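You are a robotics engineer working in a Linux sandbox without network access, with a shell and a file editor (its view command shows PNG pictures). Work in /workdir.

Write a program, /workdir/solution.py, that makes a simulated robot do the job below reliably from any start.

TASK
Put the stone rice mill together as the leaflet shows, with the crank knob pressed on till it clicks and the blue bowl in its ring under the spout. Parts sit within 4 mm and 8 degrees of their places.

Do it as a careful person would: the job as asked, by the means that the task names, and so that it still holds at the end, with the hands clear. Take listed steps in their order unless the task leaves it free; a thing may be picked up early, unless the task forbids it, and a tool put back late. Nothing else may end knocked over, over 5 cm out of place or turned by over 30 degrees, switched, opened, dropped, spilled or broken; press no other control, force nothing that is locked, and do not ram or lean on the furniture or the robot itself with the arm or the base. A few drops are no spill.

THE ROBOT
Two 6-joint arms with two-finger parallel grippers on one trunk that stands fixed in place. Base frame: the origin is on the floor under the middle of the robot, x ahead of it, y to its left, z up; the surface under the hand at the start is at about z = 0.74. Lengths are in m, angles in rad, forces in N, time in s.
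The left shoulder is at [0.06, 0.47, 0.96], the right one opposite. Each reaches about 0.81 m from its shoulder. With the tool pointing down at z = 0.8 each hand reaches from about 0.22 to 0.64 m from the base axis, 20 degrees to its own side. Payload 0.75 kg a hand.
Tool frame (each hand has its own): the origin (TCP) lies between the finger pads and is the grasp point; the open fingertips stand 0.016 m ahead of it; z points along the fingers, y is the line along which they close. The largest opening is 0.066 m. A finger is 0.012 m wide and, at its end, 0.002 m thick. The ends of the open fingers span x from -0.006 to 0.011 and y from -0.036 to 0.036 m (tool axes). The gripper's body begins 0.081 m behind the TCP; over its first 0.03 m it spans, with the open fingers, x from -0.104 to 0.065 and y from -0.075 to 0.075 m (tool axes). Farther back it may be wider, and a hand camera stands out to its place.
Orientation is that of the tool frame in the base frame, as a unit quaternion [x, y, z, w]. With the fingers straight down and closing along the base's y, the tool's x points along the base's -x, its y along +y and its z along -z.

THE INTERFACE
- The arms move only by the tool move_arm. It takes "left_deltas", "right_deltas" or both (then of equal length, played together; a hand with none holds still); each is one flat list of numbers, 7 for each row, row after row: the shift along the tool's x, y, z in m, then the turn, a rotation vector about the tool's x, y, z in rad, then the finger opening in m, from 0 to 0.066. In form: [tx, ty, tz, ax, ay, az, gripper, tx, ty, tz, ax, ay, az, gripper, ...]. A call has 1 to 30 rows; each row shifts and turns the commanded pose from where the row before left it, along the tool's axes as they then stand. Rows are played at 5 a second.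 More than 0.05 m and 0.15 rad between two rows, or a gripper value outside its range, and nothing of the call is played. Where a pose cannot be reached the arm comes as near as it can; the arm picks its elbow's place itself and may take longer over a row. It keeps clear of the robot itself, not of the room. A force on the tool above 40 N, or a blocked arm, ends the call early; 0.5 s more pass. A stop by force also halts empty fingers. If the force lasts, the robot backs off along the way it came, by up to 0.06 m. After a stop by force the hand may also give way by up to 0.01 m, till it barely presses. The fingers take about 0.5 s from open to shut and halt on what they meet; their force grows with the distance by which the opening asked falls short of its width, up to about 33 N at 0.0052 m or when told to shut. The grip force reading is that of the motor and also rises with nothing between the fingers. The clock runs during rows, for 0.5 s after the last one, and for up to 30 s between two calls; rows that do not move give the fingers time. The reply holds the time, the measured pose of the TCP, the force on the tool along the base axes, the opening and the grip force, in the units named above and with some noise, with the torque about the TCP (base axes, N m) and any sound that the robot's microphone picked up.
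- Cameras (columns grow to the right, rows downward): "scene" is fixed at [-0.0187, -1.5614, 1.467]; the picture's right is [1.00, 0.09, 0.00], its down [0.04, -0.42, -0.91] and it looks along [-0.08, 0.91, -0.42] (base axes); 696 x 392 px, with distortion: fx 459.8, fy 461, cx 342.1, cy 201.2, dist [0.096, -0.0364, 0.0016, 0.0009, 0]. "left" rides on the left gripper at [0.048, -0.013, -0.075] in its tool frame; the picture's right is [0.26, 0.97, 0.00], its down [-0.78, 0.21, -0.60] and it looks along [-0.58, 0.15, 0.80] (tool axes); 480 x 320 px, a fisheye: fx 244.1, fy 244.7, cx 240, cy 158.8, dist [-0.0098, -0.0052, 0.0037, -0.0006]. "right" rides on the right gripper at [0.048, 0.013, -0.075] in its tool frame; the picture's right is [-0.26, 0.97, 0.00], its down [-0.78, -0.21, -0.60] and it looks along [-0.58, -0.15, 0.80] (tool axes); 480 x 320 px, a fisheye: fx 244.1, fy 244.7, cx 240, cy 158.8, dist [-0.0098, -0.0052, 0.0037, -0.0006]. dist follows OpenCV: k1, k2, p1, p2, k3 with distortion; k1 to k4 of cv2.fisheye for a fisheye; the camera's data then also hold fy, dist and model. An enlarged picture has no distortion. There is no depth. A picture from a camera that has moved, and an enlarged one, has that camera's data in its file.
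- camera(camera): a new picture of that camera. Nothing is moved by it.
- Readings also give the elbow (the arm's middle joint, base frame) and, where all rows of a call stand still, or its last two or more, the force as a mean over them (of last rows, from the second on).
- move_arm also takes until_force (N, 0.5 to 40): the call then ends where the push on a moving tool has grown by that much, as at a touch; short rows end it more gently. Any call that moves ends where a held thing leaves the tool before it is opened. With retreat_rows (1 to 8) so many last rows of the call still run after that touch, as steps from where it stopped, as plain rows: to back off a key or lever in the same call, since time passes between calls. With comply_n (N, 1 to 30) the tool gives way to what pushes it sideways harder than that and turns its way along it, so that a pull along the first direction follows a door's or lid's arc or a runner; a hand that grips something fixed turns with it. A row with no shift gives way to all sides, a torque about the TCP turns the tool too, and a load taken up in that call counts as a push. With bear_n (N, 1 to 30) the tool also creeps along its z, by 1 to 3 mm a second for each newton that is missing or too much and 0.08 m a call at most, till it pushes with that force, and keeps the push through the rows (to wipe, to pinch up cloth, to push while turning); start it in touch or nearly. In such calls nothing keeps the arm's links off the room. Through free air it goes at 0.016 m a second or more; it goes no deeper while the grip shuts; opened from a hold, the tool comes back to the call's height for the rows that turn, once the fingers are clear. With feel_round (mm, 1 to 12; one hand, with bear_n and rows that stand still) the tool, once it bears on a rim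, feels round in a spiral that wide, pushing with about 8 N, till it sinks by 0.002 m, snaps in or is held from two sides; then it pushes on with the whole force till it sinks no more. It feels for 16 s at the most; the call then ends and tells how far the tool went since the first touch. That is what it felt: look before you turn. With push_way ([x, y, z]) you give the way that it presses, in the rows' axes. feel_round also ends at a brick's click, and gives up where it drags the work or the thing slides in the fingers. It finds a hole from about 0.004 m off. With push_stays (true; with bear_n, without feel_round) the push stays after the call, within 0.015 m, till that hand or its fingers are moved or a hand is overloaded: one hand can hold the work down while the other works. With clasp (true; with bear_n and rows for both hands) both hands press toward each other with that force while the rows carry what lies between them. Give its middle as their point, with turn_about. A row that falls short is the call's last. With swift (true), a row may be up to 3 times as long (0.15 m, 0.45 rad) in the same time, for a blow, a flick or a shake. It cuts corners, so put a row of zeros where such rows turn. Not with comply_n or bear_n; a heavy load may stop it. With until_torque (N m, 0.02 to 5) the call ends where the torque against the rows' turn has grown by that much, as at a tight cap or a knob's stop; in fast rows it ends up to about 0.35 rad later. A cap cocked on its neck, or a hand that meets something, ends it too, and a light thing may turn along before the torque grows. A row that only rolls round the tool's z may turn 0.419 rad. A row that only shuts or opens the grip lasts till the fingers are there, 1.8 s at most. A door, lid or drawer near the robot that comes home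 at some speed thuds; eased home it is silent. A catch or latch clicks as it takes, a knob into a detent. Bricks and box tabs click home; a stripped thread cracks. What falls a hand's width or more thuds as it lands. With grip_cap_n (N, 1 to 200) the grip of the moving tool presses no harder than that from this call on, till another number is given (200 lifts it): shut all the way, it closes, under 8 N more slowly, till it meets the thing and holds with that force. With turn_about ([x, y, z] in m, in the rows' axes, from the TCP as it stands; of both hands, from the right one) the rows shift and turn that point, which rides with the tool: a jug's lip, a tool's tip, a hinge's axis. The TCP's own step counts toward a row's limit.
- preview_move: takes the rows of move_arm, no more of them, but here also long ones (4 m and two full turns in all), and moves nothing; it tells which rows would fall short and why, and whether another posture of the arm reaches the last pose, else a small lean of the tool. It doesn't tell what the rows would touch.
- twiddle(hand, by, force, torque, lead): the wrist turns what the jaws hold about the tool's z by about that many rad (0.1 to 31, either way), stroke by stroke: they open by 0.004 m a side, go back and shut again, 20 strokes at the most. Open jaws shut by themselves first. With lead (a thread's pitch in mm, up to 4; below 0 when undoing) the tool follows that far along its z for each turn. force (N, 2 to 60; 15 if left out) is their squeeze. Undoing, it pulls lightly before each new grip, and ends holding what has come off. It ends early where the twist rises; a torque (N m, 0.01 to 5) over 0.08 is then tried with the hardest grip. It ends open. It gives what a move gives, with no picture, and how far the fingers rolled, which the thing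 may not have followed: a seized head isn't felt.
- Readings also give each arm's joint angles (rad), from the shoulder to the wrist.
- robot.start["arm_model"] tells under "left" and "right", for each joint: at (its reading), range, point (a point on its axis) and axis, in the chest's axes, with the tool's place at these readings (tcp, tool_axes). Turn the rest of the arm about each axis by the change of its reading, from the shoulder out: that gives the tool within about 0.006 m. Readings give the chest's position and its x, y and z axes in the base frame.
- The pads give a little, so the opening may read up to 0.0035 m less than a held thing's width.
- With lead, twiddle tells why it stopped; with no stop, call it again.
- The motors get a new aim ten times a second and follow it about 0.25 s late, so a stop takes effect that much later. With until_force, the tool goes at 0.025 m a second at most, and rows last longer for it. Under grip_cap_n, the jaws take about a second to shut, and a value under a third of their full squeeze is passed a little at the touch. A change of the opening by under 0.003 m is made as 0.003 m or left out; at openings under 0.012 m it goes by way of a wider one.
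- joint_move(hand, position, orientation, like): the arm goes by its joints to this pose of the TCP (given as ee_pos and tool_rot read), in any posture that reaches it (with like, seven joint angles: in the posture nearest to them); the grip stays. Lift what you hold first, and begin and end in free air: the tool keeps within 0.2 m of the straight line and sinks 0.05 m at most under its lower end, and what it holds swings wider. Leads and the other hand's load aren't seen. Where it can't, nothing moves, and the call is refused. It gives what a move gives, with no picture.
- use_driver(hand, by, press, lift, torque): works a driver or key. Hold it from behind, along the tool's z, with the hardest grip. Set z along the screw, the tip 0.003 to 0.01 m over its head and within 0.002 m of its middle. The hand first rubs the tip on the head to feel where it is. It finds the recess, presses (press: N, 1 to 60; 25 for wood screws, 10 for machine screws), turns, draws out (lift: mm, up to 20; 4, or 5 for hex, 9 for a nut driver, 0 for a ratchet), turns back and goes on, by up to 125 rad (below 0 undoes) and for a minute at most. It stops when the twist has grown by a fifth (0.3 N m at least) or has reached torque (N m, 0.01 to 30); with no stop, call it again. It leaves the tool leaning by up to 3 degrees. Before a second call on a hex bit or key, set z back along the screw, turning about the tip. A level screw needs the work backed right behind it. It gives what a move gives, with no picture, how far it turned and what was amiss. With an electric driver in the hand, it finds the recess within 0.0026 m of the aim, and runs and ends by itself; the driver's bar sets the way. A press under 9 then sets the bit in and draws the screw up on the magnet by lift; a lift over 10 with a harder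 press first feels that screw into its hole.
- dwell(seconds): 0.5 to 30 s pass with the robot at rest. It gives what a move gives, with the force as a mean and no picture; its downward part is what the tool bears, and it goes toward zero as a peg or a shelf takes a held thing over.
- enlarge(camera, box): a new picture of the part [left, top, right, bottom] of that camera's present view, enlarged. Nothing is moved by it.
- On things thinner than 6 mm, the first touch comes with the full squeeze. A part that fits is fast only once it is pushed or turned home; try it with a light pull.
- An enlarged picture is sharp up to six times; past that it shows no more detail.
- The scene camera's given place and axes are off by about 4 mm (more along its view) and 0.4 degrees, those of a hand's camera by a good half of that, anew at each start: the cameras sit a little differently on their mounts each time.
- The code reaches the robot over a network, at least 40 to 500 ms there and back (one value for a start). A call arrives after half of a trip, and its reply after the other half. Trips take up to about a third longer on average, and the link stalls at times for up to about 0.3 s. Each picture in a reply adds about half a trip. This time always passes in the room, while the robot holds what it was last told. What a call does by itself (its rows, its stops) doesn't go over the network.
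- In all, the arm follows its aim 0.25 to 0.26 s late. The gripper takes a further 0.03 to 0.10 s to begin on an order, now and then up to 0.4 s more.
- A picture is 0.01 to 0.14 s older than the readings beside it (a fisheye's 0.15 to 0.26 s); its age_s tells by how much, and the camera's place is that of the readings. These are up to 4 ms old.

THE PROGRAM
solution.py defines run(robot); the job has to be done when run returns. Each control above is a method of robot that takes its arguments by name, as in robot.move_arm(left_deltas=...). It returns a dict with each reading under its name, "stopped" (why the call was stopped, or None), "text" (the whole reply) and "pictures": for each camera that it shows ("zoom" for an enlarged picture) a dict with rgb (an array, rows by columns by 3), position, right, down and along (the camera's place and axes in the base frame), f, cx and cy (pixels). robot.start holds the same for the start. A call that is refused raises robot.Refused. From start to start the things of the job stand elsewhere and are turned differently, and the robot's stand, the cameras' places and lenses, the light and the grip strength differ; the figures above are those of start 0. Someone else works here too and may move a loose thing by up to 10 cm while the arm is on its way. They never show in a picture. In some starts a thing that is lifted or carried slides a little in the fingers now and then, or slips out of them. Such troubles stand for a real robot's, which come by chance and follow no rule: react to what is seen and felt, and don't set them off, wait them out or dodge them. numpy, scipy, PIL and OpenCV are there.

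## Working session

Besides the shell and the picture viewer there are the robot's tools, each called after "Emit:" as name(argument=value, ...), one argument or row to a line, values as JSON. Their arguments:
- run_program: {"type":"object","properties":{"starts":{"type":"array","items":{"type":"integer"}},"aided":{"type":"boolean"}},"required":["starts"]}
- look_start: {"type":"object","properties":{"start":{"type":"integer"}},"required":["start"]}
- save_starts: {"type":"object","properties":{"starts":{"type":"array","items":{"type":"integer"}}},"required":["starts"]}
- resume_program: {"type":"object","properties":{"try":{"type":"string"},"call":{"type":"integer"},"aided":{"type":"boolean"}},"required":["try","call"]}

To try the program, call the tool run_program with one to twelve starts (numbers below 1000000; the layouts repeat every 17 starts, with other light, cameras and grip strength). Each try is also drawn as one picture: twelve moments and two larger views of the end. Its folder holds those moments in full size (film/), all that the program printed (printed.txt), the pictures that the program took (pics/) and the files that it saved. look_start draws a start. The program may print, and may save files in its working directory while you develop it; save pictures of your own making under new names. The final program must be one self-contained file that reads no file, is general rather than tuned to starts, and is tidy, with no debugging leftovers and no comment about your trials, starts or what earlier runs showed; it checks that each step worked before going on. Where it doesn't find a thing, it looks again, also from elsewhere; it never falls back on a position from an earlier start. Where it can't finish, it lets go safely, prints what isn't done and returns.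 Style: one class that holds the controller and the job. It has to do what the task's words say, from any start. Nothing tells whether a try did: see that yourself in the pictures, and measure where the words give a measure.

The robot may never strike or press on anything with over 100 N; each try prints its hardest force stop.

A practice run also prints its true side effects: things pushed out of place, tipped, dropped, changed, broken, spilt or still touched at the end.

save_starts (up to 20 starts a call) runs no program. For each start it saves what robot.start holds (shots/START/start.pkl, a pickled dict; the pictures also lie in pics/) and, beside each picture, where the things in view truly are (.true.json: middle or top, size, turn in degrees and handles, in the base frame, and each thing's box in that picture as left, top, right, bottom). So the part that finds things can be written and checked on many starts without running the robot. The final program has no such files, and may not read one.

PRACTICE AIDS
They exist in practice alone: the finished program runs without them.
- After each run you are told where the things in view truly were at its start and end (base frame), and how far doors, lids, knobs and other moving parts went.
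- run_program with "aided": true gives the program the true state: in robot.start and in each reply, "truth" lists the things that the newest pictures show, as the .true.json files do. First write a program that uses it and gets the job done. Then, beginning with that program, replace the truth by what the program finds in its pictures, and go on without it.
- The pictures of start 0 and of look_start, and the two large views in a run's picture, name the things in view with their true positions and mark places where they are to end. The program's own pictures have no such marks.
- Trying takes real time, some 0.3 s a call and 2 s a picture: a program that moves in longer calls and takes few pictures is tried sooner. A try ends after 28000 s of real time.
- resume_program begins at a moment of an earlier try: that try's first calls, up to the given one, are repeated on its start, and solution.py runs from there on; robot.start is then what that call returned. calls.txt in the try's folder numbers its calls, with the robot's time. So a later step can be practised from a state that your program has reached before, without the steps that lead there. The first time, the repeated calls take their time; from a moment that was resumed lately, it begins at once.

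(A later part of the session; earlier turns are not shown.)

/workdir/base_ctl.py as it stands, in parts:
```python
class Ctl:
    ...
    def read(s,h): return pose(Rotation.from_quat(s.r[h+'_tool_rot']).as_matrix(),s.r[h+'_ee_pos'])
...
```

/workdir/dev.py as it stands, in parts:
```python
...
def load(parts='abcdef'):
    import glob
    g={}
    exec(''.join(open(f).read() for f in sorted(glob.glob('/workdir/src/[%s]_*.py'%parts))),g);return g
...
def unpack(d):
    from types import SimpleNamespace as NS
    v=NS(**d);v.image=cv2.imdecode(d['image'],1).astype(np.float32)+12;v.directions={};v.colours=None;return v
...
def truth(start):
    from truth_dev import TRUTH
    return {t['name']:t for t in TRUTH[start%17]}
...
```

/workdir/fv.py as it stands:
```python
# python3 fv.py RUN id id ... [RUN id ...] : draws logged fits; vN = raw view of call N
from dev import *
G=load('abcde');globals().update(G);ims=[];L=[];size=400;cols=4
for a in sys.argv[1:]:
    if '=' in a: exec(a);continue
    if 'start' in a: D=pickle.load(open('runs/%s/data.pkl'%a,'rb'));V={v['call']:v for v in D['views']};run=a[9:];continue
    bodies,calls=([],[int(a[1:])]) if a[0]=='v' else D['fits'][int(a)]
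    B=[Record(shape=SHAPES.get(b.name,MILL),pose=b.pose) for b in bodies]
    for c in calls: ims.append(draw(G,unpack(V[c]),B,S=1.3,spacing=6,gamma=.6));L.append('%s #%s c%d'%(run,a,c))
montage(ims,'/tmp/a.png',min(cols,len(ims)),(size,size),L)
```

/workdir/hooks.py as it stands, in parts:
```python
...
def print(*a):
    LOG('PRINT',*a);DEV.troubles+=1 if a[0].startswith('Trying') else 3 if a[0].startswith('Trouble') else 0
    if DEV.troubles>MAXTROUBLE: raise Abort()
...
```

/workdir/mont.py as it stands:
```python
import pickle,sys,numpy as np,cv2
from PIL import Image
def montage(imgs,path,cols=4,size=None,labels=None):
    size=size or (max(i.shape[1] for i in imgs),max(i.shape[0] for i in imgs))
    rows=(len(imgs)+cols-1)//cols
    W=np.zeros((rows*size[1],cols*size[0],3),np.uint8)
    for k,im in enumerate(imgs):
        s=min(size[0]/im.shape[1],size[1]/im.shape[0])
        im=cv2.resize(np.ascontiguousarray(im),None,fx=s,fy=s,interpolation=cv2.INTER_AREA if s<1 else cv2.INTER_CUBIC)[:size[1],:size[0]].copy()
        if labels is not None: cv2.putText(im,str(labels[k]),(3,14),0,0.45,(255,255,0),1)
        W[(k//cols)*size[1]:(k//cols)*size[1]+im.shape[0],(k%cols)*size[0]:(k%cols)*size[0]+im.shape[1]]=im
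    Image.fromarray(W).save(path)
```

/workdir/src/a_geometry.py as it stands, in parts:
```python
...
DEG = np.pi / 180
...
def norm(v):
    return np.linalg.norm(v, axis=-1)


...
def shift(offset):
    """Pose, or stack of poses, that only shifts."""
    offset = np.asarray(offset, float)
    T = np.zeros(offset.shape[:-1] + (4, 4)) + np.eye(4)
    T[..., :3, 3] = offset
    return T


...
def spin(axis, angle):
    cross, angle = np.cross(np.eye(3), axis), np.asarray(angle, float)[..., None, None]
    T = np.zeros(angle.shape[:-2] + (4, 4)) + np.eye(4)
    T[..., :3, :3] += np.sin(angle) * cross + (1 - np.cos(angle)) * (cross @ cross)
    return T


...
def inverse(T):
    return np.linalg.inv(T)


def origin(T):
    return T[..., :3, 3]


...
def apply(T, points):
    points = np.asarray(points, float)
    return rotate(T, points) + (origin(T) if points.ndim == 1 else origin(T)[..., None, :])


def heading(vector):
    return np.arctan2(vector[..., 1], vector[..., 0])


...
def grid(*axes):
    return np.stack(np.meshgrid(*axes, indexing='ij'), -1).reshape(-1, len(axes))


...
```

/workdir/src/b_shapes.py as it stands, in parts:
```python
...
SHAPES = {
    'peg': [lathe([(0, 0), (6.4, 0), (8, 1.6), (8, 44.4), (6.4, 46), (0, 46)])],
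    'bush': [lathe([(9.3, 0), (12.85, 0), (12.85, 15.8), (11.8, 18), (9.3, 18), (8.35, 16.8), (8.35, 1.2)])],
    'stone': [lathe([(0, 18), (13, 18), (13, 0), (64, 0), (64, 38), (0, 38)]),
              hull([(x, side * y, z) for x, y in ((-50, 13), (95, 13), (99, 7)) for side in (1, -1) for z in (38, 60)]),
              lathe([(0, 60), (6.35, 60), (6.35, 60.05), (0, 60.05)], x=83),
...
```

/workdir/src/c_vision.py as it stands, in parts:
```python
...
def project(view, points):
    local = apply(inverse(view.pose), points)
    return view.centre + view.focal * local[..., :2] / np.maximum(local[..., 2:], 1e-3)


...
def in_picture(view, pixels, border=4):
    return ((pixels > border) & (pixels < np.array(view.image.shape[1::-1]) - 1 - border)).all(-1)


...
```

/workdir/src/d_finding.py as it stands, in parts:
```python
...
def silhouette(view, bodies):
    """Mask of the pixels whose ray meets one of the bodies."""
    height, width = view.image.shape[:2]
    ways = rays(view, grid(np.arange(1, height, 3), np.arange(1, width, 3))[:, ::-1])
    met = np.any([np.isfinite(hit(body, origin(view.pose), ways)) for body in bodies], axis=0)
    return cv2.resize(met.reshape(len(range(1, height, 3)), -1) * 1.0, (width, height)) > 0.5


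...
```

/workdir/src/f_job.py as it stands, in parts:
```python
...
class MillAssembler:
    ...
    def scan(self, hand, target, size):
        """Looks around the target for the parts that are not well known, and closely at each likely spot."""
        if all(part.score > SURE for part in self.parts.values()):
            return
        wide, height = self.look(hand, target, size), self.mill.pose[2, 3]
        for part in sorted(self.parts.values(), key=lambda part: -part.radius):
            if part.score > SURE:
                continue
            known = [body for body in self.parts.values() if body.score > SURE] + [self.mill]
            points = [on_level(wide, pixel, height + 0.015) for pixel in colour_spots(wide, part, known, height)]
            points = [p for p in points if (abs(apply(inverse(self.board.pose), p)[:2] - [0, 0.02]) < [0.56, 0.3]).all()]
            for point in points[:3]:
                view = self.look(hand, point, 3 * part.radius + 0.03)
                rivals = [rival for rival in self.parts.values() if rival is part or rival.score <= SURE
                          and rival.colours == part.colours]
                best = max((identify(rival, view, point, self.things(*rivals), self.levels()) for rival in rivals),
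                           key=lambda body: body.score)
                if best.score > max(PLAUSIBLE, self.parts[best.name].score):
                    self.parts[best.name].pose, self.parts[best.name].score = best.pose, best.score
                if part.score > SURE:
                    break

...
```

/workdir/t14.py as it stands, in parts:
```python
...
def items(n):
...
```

Emit:
run_program(
  starts=[9,10,11,12,13,14,15,16],
)

```text
start 9: the program ran to its end; ended at 166 s after 99 calls; force stops 0; side effects: none; picture: runs/031_start9/film.png
truly, at the start (base frame, m): mill base middle [0.559, 0.139, 0.808], turned -3.0 degrees; pivot peg middle [0.39, -0.274, 0.748], turned -1.0 degrees; bronze bush middle [0.399, -0.123, 0.761], turned 27.0 degrees; top stone middle [0.543, 0.427, 0.782], turned 165.0 degrees; crank pin middle [0.586, -0.233, 0.797], turned -7.0 degrees; crank grip middle [0.398, 0.361, 0.779], turned 179.0 degrees; rice hopper middle [0.633, -0.141, 0.785], turned -35.0 degrees; small blue bowl middle [0.315, -0.118, 0.773], turned 2.0 degrees; crank knob middle [0.316, 0.256, 0.762], turned -169.0 degrees; mill board middle [0.484, 0.181, 0.753], turned -89.0 degrees
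truly, at the end (base frame, m): mill base middle [0.559, 0.139, 0.808], turned -3.0 degrees; pivot peg middle [0.39, -0.274, 0.748], turned -1.0 degrees; bronze bush middle [0.399, -0.123, 0.761], turned 27.0 degrees; top stone middle [0.543, 0.427, 0.782], turned 165.0 degrees; crank pin middle [0.586, -0.233, 0.797], turned -7.0 degrees; crank grip middle [0.398, 0.361, 0.779], turned 179.0 degrees; rice hopper middle [0.633, -0.141, 0.785], turned -35.0 degrees; small blue bowl middle [0.315, -0.118, 0.773], turned 2.0 degrees; crank knob middle [0.316, 0.256, 0.762], turned -169.0 degrees; purple puto pack middle [0.496, -0.535, 0.762], turned 3.0 degrees; mill board middle [0.484, 0.181, 0.753], turned -89.0 degrees

start 10: the program ran to its end; ended at 154 s after 97 calls; force stops 0; side effects: none; picture: runs/031_start10/film.png
truly, at the start (base frame, m): mill base middle [0.491, -0.099, 0.808], turned -90.0 degrees; pivot peg middle [0.492, -0.459, 0.775], turned -36.0 degrees; bronze bush middle [0.402, -0.388, 0.761], turned 126.0 degrees; top stone middle [0.497, 0.211, 0.782], turned 45.0 degrees; crank pin middle [0.453, -0.391, 0.797], turned -86.0 degrees; crank grip middle [0.295, 0.057, 0.779], turned 0.0 degrees; rice hopper middle [0.663, -0.427, 0.761], turned -92.0 degrees; small blue bowl middle [0.309, -0.217, 0.773], turned -177.0 degrees; crank knob middle [0.284, 0.227, 0.762], turned -82.0 degrees; mill board middle [0.451, -0.072, 0.753], turned -90.0 degrees
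truly, at the end (base frame, m): mill base middle [0.491, -0.099, 0.808], turned -90.0 degrees; pivot peg middle [0.492, -0.459, 0.775], turned -36.0 degrees; bronze bush middle [0.402, -0.388, 0.761], turned 126.0 degrees; top stone middle [0.497, 0.211, 0.782], turned 45.0 degrees; crank pin middle [0.453, -0.391, 0.797], turned -86.0 degrees; crank grip middle [0.295, 0.057, 0.779], turned 0.0 degrees; rice hopper middle [0.663, -0.427, 0.761], turned -92.0 degrees; small blue bowl middle [0.309, -0.217, 0.773], turned -177.0 degrees; crank knob middle [0.284, 0.227, 0.762], turned -82.0 degrees

start 11: the program ran to its end; ended at 256 s after 187 calls; force stops 0; side effects: none; picture: runs/031_start11/film.png
truly, at the start (base frame, m): mill base middle [0.492, -0.187, 0.808], turned -88.0 degrees; pivot peg middle [0.244, -0.352, 0.748], turned -76.0 degrees; bronze bush middle [0.493, -0.471, 0.761], turned 15.0 degrees; top stone middle [0.483, 0.109, 0.782], turned -70.0 degrees; crank pin middle [0.395, -0.49, 0.797], turned -46.0 degrees; crank grip middle [0.318, 0.107, 0.779], turned 85.0 degrees; rice hopper middle [0.658, -0.275, 0.773], turned -97.0 degrees; small blue bowl middle [0.475, -0.569, 0.773], turned -4.0 degrees; crank knob middle [0.286, 0.24, 0.762], turned 22.0 degrees; mill board middle [0.452, -0.16, 0.753], turned -88.0 degrees
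truly, at the end (base frame, m): mill base middle [0.492, -0.187, 0.808], turned -88.0 degrees; pivot peg middle [0.244, -0.352, 0.748], turned -76.0 degrees; bronze bush middle [0.493, -0.471, 0.761], turned 15.0 degrees; top stone middle [0.483, 0.109, 0.782], turned -70.0 degrees; crank pin middle [0.395, -0.49, 0.797], turned -46.0 degrees; crank grip middle [0.318, 0.107, 0.779], turned 85.0 degrees; rice hopper middle [0.658, -0.275, 0.773], turned -97.0 degrees; small blue bowl middle [0.475, -0.569, 0.773], turned -4.0 degrees; crank knob middle [0.286, 0.24, 0.762], turned 22.0 degrees; mill board middle [0.452, -0.16, 0.753], turned -88.0 degrees

start 12: the program ran to its end; ended at 241 s after 160 calls; force stops 0; side effects: none; picture: runs/031_start12/film.png
truly, at the start (base frame, m): mill base middle [0.544, -0.107, 0.808], turned -90.0 degrees; pivot peg middle [0.521, -0.371, 0.775], turned 101.0 degrees; bronze bush middle [0.394, -0.113, 0.761], turned 50.0 degrees; top stone middle [0.579, 0.213, 0.782], turned -34.0 degrees; crank pin middle [0.327, -0.363, 0.797], turned 124.0 degrees; crank grip middle [0.424, 0.116, 0.779], turned 86.0 degrees; rice hopper middle [0.677, -0.343, 0.785], turned 106.0 degrees; small blue bowl middle [0.353, -0.25, 0.773], turned 126.0 degrees; crank knob middle [0.437, 0.241, 0.762], turned 150.0 degrees; mill board middle [0.504, -0.079, 0.753], turned -90.0 degrees
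truly, at the end (base frame, m): mill base middle [0.544, -0.107, 0.808], turned -90.0 degrees; pivot peg middle [0.521, -0.371, 0.775], turned 101.0 degrees; bronze bush middle [0.394, -0.113, 0.761], turned 50.0 degrees; top stone middle [0.579, 0.213, 0.782], turned -34.0 degrees; crank pin middle [0.327, -0.363, 0.797], turned 124.0 degrees; crank grip middle [0.424, 0.116, 0.779], turned 86.0 degrees; rice hopper middle [0.677, -0.343, 0.785], turned 106.0 degrees; small blue bowl middle [0.353, -0.25, 0.773], turned 126.0 degrees; crank knob middle [0.437, 0.241, 0.762], turned 150.0 degrees

start 13: the program ran to its end; ended at 249 s after 132 calls; force stops 0; side effects: none; picture: runs/031_start13/film.png
truly, at the start (base frame, m): mill base middle [0.541, 0.001, 0.808], turned -90.0 degrees; pivot peg middle [0.377, -0.421, 0.748], turned -175.0 degrees; bronze bush middle [0.46, -0.361, 0.761], turned 28.0 degrees; top stone middle [0.507, 0.321, 0.782], turned -76.0 degrees; crank pin middle [0.469, -0.293, 0.797], turned 65.0 degrees; crank grip middle [0.406, 0.192, 0.779], turned -109.0 degrees; rice hopper middle [0.701, -0.304, 0.773], turned -114.0 degrees; small blue bowl middle [0.324, 0.05, 0.773], turned -146.0 degrees; crank knob middle [0.328, 0.38, 0.762], turned -33.0 degrees; mill board middle [0.501, 0.028, 0.753], turned -90.0 degrees
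truly, at the end (base frame, m): mill base middle [0.541, 0.001, 0.808], turned -90.0 degrees; pivot peg middle [0.377, -0.421, 0.748], turned -175.0 degrees; bronze bush middle [0.46, -0.361, 0.761], turned 28.0 degrees; top stone middle [0.507, 0.321, 0.782], turned -76.0 degrees; crank pin middle [0.469, -0.293, 0.797], turned 65.0 degrees; crank grip middle [0.406, 0.192, 0.779], turned -109.0 degrees; rice hopper middle [0.701, -0.304, 0.773], turned -114.0 degrees; small blue bowl middle [0.324, 0.05, 0.773], turned -146.0 degrees; crank knob middle [0.328, 0.38, 0.762], turned -33.0 degrees

start 14: the program ran to its end; ended at 205 s after 132 calls; force stops 0; side effects: none; picture: runs/031_start14/film.png
truly, at the start (base frame, m): mill base middle [0.591, 0.001, 0.808], turned -90.0 degrees; pivot peg middle [0.395, -0.364, 0.775], turned -23.0 degrees; bronze bush middle [0.391, -0.126, 0.761], turned 107.0 degrees; top stone middle [0.612, 0.316, 0.782], turned -75.0 degrees; crank pin middle [0.568, -0.23, 0.797], turned 180.0 degrees; crank grip middle [0.488, 0.213, 0.779], turned 42.0 degrees; rice hopper middle [0.729, -0.29, 0.785], turned -84.0 degrees; small blue bowl middle [0.393, -0.022, 0.773], turned 131.0 degrees; crank knob middle [0.46, 0.341, 0.762], turned 100.0 degrees; mill board middle [0.551, 0.028, 0.753], turned -90.0 degrees
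truly, at the end (base frame, m): mill base middle [0.591, 0.001, 0.808], turned -90.0 degrees; pivot peg middle [0.395, -0.364, 0.775], turned -23.0 degrees; bronze bush middle [0.391, -0.126, 0.761], turned 107.0 degrees; top stone middle [0.612, 0.316, 0.782], turned -75.0 degrees; crank pin middle [0.568, -0.23, 0.797], turned 180.0 degrees; crank grip middle [0.488, 0.213, 0.779], turned 42.0 degrees; rice hopper middle [0.729, -0.29, 0.785], turned -84.0 degrees; small blue bowl middle [0.393, -0.022, 0.773], turned 131.0 degrees

start 15: the program ran to its end; ended at 164 s after 124 calls; force stops 0; side effects: none; picture: runs/031_start15/film.png
truly, at the start (base frame, m): mill base middle [0.496, 0.222, 0.808], turned -89.0 degrees; pivot peg middle [0.294, -0.199, 0.748], turned -179.0 degrees; bronze bush middle [0.354, -0.058, 0.761], turned 178.0 degrees; top stone middle [0.538, 0.52, 0.782], turned -128.0 degrees; crank pin middle [0.295, 0.072, 0.797], turned 132.0 degrees; crank grip middle [0.391, 0.505, 0.779], turned 57.0 degrees; rice hopper middle [0.578, 0.006, 0.785], turned 31.0 degrees; small blue bowl middle [0.325, 0.195, 0.773], turned 67.0 degrees; crank knob middle [0.236, 0.298, 0.75], turned -32.0 degrees; mill board middle [0.456, 0.248, 0.753], turned -89.0 degrees
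truly, at the end (base frame, m): mill base middle [0.496, 0.222, 0.808], turned -89.0 degrees; pivot peg middle [0.294, -0.199, 0.748], turned -179.0 degrees; bronze bush middle [0.354, -0.058, 0.761], turned 178.0 degrees; top stone middle [0.538, 0.52, 0.782], turned -128.0 degrees; crank pin middle [0.295, 0.072, 0.797], turned 132.0 degrees; crank grip middle [0.391, 0.505, 0.779], turned 57.0 degrees; rice hopper middle [0.578, 0.006, 0.785], turned 31.0 degrees; small blue bowl middle [0.325, 0.195, 0.773], turned 67.0 degrees; crank knob middle [0.236, 0.298, 0.75], turned -32.0 degrees; purple puto pack middle [0.446, -0.485, 0.762], turned 3.0 degrees; mill board middle [0.456, 0.248, 0.753], turned -89.0 degrees

start 16: the program ran to its end; ended at 137 s after 96 calls; force stops 0; side effects: none; picture: runs/031_start16/film.png
truly, at the start (base frame, m): mill base middle [0.546, -0.073, 0.808], turned -89.0 degrees; pivot peg middle [0.538, -0.348, 0.775], turned 172.0 degrees; bronze bush middle [0.492, -0.304, 0.761], turned -12.0 degrees; top stone middle [0.566, 0.244, 0.782], turned -28.0 degrees; crank pin middle [0.366, -0.412, 0.797], turned -8.0 degrees; crank grip middle [0.417, 0.216, 0.779], turned 101.0 degrees; rice hopper middle [0.715, -0.294, 0.773], turned 26.0 degrees; small blue bowl middle [0.371, -0.274, 0.773], turned 16.0 degrees; crank knob middle [0.403, 0.332, 0.762], turned 54.0 degrees; mill board middle [0.506, -0.047, 0.753], turned -89.0 degrees
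truly, at the end (base frame, m): mill base middle [0.546, -0.073, 0.808], turned -89.0 degrees; pivot peg middle [0.538, -0.348, 0.775], turned 172.0 degrees; bronze bush middle [0.492, -0.304, 0.761], turned -12.0 degrees; top stone middle [0.566, 0.244, 0.782], turned -28.0 degrees; crank pin middle [0.366, -0.412, 0.797], turned -8.0 degrees; crank grip middle [0.417, 0.216, 0.779], turned 101.0 degrees; rice hopper middle [0.715, -0.294, 0.773], turned 26.0 degrees; small blue bowl middle [0.371, -0.274, 0.773], turned 16.0 degrees; crank knob middle [0.403, 0.332, 0.762], turned 54.0 degrees
```

```bash
cd /workdir && export OMP_NUM_THREADS=1 && cat > t31.py <<'EOF'
# survey result vs truth: python3 t31.py 030 031
from dev import *
import glob,re
G=load('ab');globals().update(G)
N={'peg':'pivot peg','bush':'bronze bush','stone':'top stone','pin':'crank pin','grip':'crank grip','knob':'crank knob','hopper':'rice hopper','bowl':'small blue bowl'}
for r in sys.argv[1:]:
  for d in sorted(glob.glob('runs/%s_start*'%r),key=lambda d:int(d.split('start')[1])):
    s=int(d.split('start')[1]);tr=truth(s);f=sorted(glob.glob(d+'/state_*'));f=f[min(1,len(f)-1)];st=pickle.load(open(f,'rb'));log=open(d+'/log.txt').read()
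    t=tr['mill base'];Gm=st['mill']@inverse(shift([*t['centre'][:2],0.752])@spin(Z,t['yaw']*DEG)@shift([-0.0575,0,0]));out=[]
    b=tr['mill board'];B=inverse(Gm@shift([*b['centre'][:2],.752])@spin(Z,b['yaw']*DEG))@st['board']
    for n,p in st['parts'].items():
        if p['pose'] is None: out.append(n+' NONE');continue
        T=inverse(Gm)@p['pose'];c=apply(T,[.0175,0,.03] if n=='stone' else SHAPES[n][0].middle);e=norm((c-tr[N[n]]['centre'])[:2])*1e3;tilt=np.arccos(np.clip(T[2,2],-1,1))/DEG;tt=tr[N[n]]['tilt']
        if n in('peg','grip'): tilt=min(tilt,180-tilt);tt=min(tt,180-tt)
        if e>3 or abs(tilt-tt)>10: out.append('%s %.0fmm t%.0f/%.0f'%(n,e,tilt,tt))
    print(d[5:],'board %.0f'%(norm(origin(B))*1e3),'%.1f'%(heading(B[:3,0])/DEG),'scans',log.split('surveyed')[0].count('  scan'),'seeks',re.findall('SEEK (\w+)',log),out)
EOF
python3 t31.py 030 031; grep -h -i "error\|raise" runs/03[01]_*/log.txt
```

```text
030_start0 board 3 0.0 scans 4 seeks [] ['peg 6mm t90/90']
030_start1 board 0 -0.0 scans 12 seeks [] []
030_start2 board 2 -0.3 scans 5 seeks [] ['knob 3mm t0/0']
030_start3 board 2 0.1 scans 4 seeks [] ['pin 3mm t0/0', 'hopper 3mm t0/0']
030_start4 board 2 0.0 scans 12 seeks [] ['bush 3mm t0/0', 'pin 4mm t0/0']
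030_start5 board 0 0.1 scans 5 seeks [] ['peg 4mm t0/0', 'bush 7mm t90/90', 'pin 4mm t0/0', 'hopper 3mm t0/0']
030_start6 board 2 0.1 scans 6 seeks [] ['bowl 3mm t0/0']
030_start7 board 1 0.0 scans 5 seeks [] ['hopper 535mm t72/0']
030_start8 board 0 0.0 scans 5 seeks [] ['bush 3mm t0/0']
031_start9 board 1 -0.0 scans 5 seeks [] ['peg 4mm t90/90', 'pin 3mm t0/0', 'bowl 3mm t0/0']
031_start10 board 1 0.0 scans 5 seeks [] ['pin 4mm t0/0']
031_start11 board 1 0.0 scans 12 seeks ['hopper'] ['peg 3mm t90/90', 'hopper 3mm t0/0', 'bowl 6mm t0/1']
031_start12 board 1 -0.0 scans 5 seeks ['hopper'] ['bush 1mm t180/0', 'hopper 6mm t0/0']
031_start13 board 1 0.1 scans 12 seeks [] []
031_start14 board 1 -0.2 scans 12 seeks [] ['stone 3mm t0/0', 'pin 7mm t0/0', 'hopper 9mm t0/0']
031_start15 board 1 0.1 scans 10 seeks [] ['peg 4mm t89/90', 'bush 4mm t0/0', 'stone 3mm t0/0']
031_start16 board 2 -0.2 scans 5 seeks [] ['peg 4mm t0/0', 'stone 4mm t0/0', 'pin 4mm t0/0', 'grip 4mm t0/0', 'knob 6mm t0/0']/workdir/t31.py:16: SyntaxWarning: invalid escape sequence '\w'
  print(d[5:],'board %.0f'%(norm(origin(B))*1e3),'%.1f'%(heading(B[:3,0])/DEG),'scans',log.split('surveyed')[0].count('  scan'),'seeks',re.findall('SEEK (\w+)',log),out)
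```

```bash
cd /workdir && export OMP_NUM_THREADS=1 && sed -i 's/re.findall(.SEEK (\\w+).,log)/re.findall(r"SEEK (\\w+)",log)/' t31.py; for s in 030_start7 031_start11 031_start12 031_start13 031_start14 030_start1 030_start4 031_start15; do echo == $s; grep -E "identify|review#" runs/$s/log.txt | awk '{k=$2; if ($3>0.24) print}' | sed -E 's/ +/ /g; s/ cpu.*//; s/identify//' | awk '{c[$2]++; a[$2]=a[$2] "\n   " $0} END{for(k in c) if(c[k]>2) print a[k]}' | grep -v '^$' | head -14; done
```

```text
== 030_start7
== 031_start11
    #6 hopper 0.26 [ 441.7 -536.8 783.8] t0 y0
    #13 hopper 0.34 [ 173.8 -707.8 759.9] t75 y4
    #14 hopper 0.42 [ 655.5 -281.7 770.9] t0 y0
    #20 hopper 0.36 [ 655.9 -281.5 770.7] t0 y0
    #21 hopper 0.45 [ 655.2 -284.5 771.7] t0 y0
    #22 hopper 0.25 [ 194. -607.7 760. ] t74 y168
    #23 hopper 0.36 [ 174.5 -707. 760. ] t75 y3
    #24 hopper 0.41 [ 655.9 -282.1 770.6] t0 y0
    #4 bowl 0.35 [ 473.2 -594.7 760.4] t0 y0
    #8 bowl 0.39 [ 470.9 -578.1 771.1] t0 y0
    #12 bowl 0.56 [ 469.7 -577.6 770.3] t0 y0
    review#25 bowl 0.81 [ 468.9 -577. 770. ] t0 y0
== 031_start12
    #5 hopper 0.28 [227. 102.3 761.8] t75 y-177
    #6 hopper 0.32 [240.8 243.6 762.4] t76 y-3
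    #13 hopper 0.32 [240.5 -9.9 762. ] t76 y5
    #15 hopper 0.30 [239.7 67.1 761.9] t74 y3
    #20 hopper 0.27 [ 286.8 -277.7 760.1] t72 y6
    #22 hopper 0.25 [290.6 -99.4 761.2] t76 y1
    #23 hopper 0.48 [ 684.5 -343.9 775.7] t0 y0
    #28 hopper 0.30 [ 740. -337.3 761.7] t73 y176
    #30 hopper 0.38 [298.9 122.4 761.4] t75 y179
    #31 hopper 0.31 [240.8 242.2 761.6] t75 y-2
    #32 hopper 0.32 [240.5 5.5 761.7] t75 y1
    #34 hopper 0.26 [239.3 62.6 759.5] t73 y-2
    #35 hopper 0.28 [ 285.7 -281.1 762.1] t72 y7
    #36 hopper 0.32 [ 281. -355.3 762.3] t76 y180
== 031_start13
    #4 hopper 0.35 [322.7 68. 762.2] t73 y-63
    #5 hopper 0.35 [296.6 219.2 760.6] t79 y-1
    #11 hopper 0.28 [333.8 71.5 774.8] t71 y-48
    #12 hopper 0.30 [262.9 282.1 762.1] t73 y-101
    #13 hopper 0.26 [271. 102.7 764. ] t73 y-24
    #18 hopper 0.27 [ 269.2 -377.7 762. ] t73 y-106
    #24 hopper 0.58 [ 714.6 -300.3 773.2] t0 y0
    review#38 hopper 0.81 [ 713.7 -299.8 773. ] t0 y0
    #6 peg 0.29 [332.2 379.7 776.1] t0 y0
    #21 peg 0.70 [ 391.1 -419.4 748.5] t90 y95
    review#33 peg 0.81 [ 389.6 -420.4 748.8] t91 y95
    #2 bowl 0.27 [213. 235.2 762.1] t0 y0
    #26 bowl 0.37 [333.8 52. 774.3] t0 y0
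    review#39 bowl 0.84 [334.2 49.5 774.3] t0 y0
== 031_start14
    #5 hopper 0.38 [334.3 212.5 761.9] t78 y-1
    #12 hopper 0.25 [301. 273.6 763.4] t72 y-104
    #13 hopper 0.39 [332.8 69.6 764. ] t78 y-1
    #16 hopper 0.42 [258.9 -94.9 762.5] t71 y178
    #19 hopper 0.31 [ 795.2 -275.8 763.4] t74 y-164
    #21 hopper 0.39 [259. 16.2 763.6] t73 y-178
    #22 hopper 0.29 [301.7 -97.6 763.8] t73 y-168
    #25 hopper 0.45 [264.8 496.9 763.2] t74 y92
    #26 hopper 0.40 [260.1 242.7 763. ] t82 y-1
    #27 hopper 0.43 [ 280.8 -279.5 762.9] t76 y-1
    #28 hopper 0.26 [ 257.9 -388.6 763. ] t75 y-87
    #29 hopper 0.26 [ 264.1 -446.4 762.9] t76 y-16
    #30 hopper 0.47 [ 734.5 -296.4 775. ] t0 y0
    review#34 hopper 0.70 [ 735.5 -289.3 775.2] t0 y0
== 030_start1
    #8 hopper 0.46 [ 615.7 -321.5 774.4] t0 y0
    #9 hopper 0.58 [ 606.7 -324.2 785.6] t0 y0
    review#13 hopper 0.68 [ 607.5 -324.1 785.6] t0 y0
== 030_start4
    #12 hopper 0.35 [ 682.4 -274.7 763.1] t72 y96
    #14 hopper 0.47 [ 663.7 -250.7 762.3] t69 y-19
    #15 hopper 0.58 [ 665.8 -242.1 763.9] t73 y-6
    review#22 hopper 0.67 [ 662.7 -240.5 763. ] t72 y-6
    #2 knob 0.46 [307.9 113.5 764.3] t180 y180
    #4 knob 0.45 [307.9 113.6 764.3] t180 y180
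    #8 knob 0.83 [310.1 110.5 764.2] t0 y0
    review#21 knob 0.85 [308.2 109.4 764.2] t0 y0
    #1 peg 0.25 [302.7 112.3 776.9] t0 y0
    #10 peg 0.71 [ 370.9 -221.9 776.9] t0 y0
    review#16 peg 0.87 [ 368.2 -222.3 776.8] t0 y0
== 031_start15
    #2 hopper 0.37 [162.5 699.3 761.2] t72 y-180
    #10 hopper 0.34 [577.5 10.5 783.8] t0 y0
    #12 hopper 0.26 [147.9 701.5 761.2] t75 y168
    #13 hopper 0.85 [576.6 11.5 784.7] t0 y0
    #5 peg 0.37 [229.4 307.2 762.7] t0 y0
    #7 peg 0.62 [ 292.6 -195.8 747.5] t91 y92
    review#14 peg 0.77 [ 294.6 -199.4 746.9] t89 y92
```

```bash
cd /workdir && export OMP_NUM_THREADS=1 && grep -E "identify|review#|scan" runs/030_start7/log.txt | grep -E "hopper|scan" | cut -c1-100; grep -E "hopper" runs/031_start12/log.txt | tail -8 | cut -c1-100; grep bush runs/031_start12/log.txt; python3 fv.py size=360 cols=5 031_start14 5 13 16 25 27 19 30 031_start12 23 30 031_start11 14 21 13 031_start13 4 5 26
```

```text
  scan 51 left [0.47 0.32 0.75]
    identify#3 hopper 0.55 [257.8  92.8 761.9] t72 y-180 cpu 0.5
  scan 60 left [0.65 0.34 0.75]
  scan 68 left [0.43 0.1  0.75]
  scan 75 right [ 0.47 -0.24  0.75]
  scan 82 right [ 0.65 -0.26  0.75]
    identify#41 hopper 0.30 [ 290.5 -140.7  760.8] t78 y-0 cpu 1.7
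    identify#42 hopper 0.29 [232.9 195.3 761.2] t70 y8 cpu 0.8
    identify#43 hopper 0.33 [235.3 251.2 761.2] t71 y15 cpu 0.9
    identify#44 hopper 0.19 [715.2 284.8 795.8] t0 y0 cpu 0.3
    identify#45 hopper 0.22 [ 805.9 -609.9  758.9] t72 y-99 cpu 0.8
    identify#46 hopper 0.18 [ 238.6 -342.5  760.5] t72 y-176 cpu 1.2
    identify#47 hopper 0.49 [ 235.6 -413.6  761.2] t74 y90 cpu 1.3
   hopper 1.00 [ 235.6 -413.6  761.2] t74 y90
    identify#17 bush 0.55 [ 395.7 -114.7  761.5] t180 y180 cpu 1.2
   bush 1.00 [ 395.7 -114.7  761.5] t180 y180 
    review#25 bush 0.72 [ 394.8 -116.9  761.4] t180 y180
```

View /tmp/a.png

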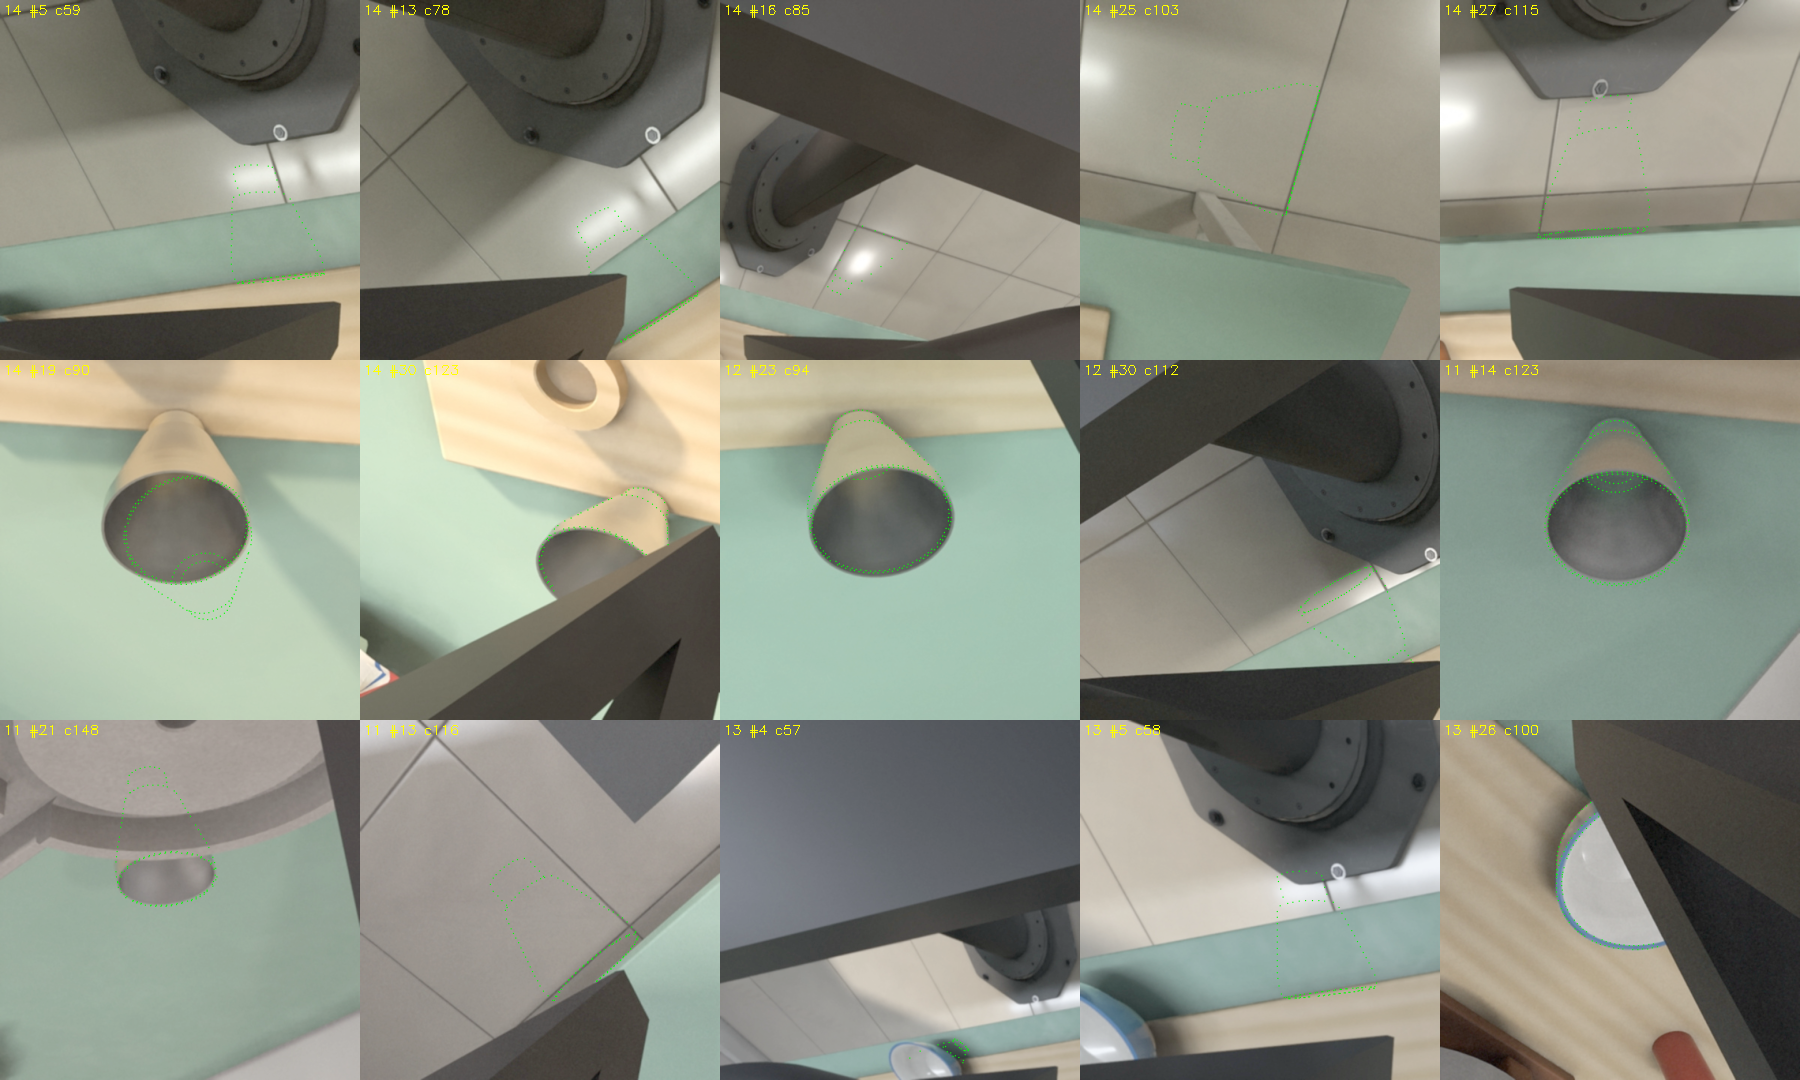

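```bash
cd /workdir && export OMP_NUM_THREADS=1 && cat > t32.py <<'EOF'
from dev import *
import glob
G=load('abcde');globals().update(G);ims=[];L=[]
for s in (0,2,4,7,9,11,13,14,15):
    d=glob.glob('runs/03[01]_start%d'%s)[0];D=pickle.load(open(d+'/data.pkl','rb'));st=pickle.load(open(sorted(glob.glob(d+'/state_*'))[0],'rb'))
    xs,ys=np.arange(-.9,.9,.003),np.arange(.55,-.45,-.003)
    P=apply(st['board'],grid(ys,xs,[-.012])[:,[1,0,2]]);acc=[]
    for dv in D['views']:
        if dv['focal'][0]>560: continue
        v=unpack(dv);px=project(v,P);ok=in_picture(v,px)&(apply(inverse(v.pose),P)[:,2]>0)
        eye=origin(v.pose);idx=np.flatnonzero(ok);m=silhouette(v,v.blockers);c,r=(px[idx]+.5).astype(int).T;idx=idx[~m[r,c]];c,r=(px[idx]+.5).astype(int).T
        a=np.full((len(P),3),np.nan,np.float32);a[idx]=v.image[r,c]/v.white*130;acc.append(a)
    im=np.nan_to_num(np.nanmedian(acc,0)).reshape(len(ys),len(xs),3).clip(0,255).astype(np.uint8).copy()
    for y in(-.25,.25): cv2.line(im,(0,int((.55-y)/.003)),(600,int((.55-y)/.003)),(255,0,0))
    for x in(-.6,.6): cv2.line(im,(int((x+.9)/.003),0),(int((x+.9)/.003),400),(255,0,0))
    ims.append(im);L.append(str(s))
montage(ims,'/tmp/a.png',3,(600,334),L)
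EOF
python3 t32.py 2>/dev/null
```

```text
(no output)
```

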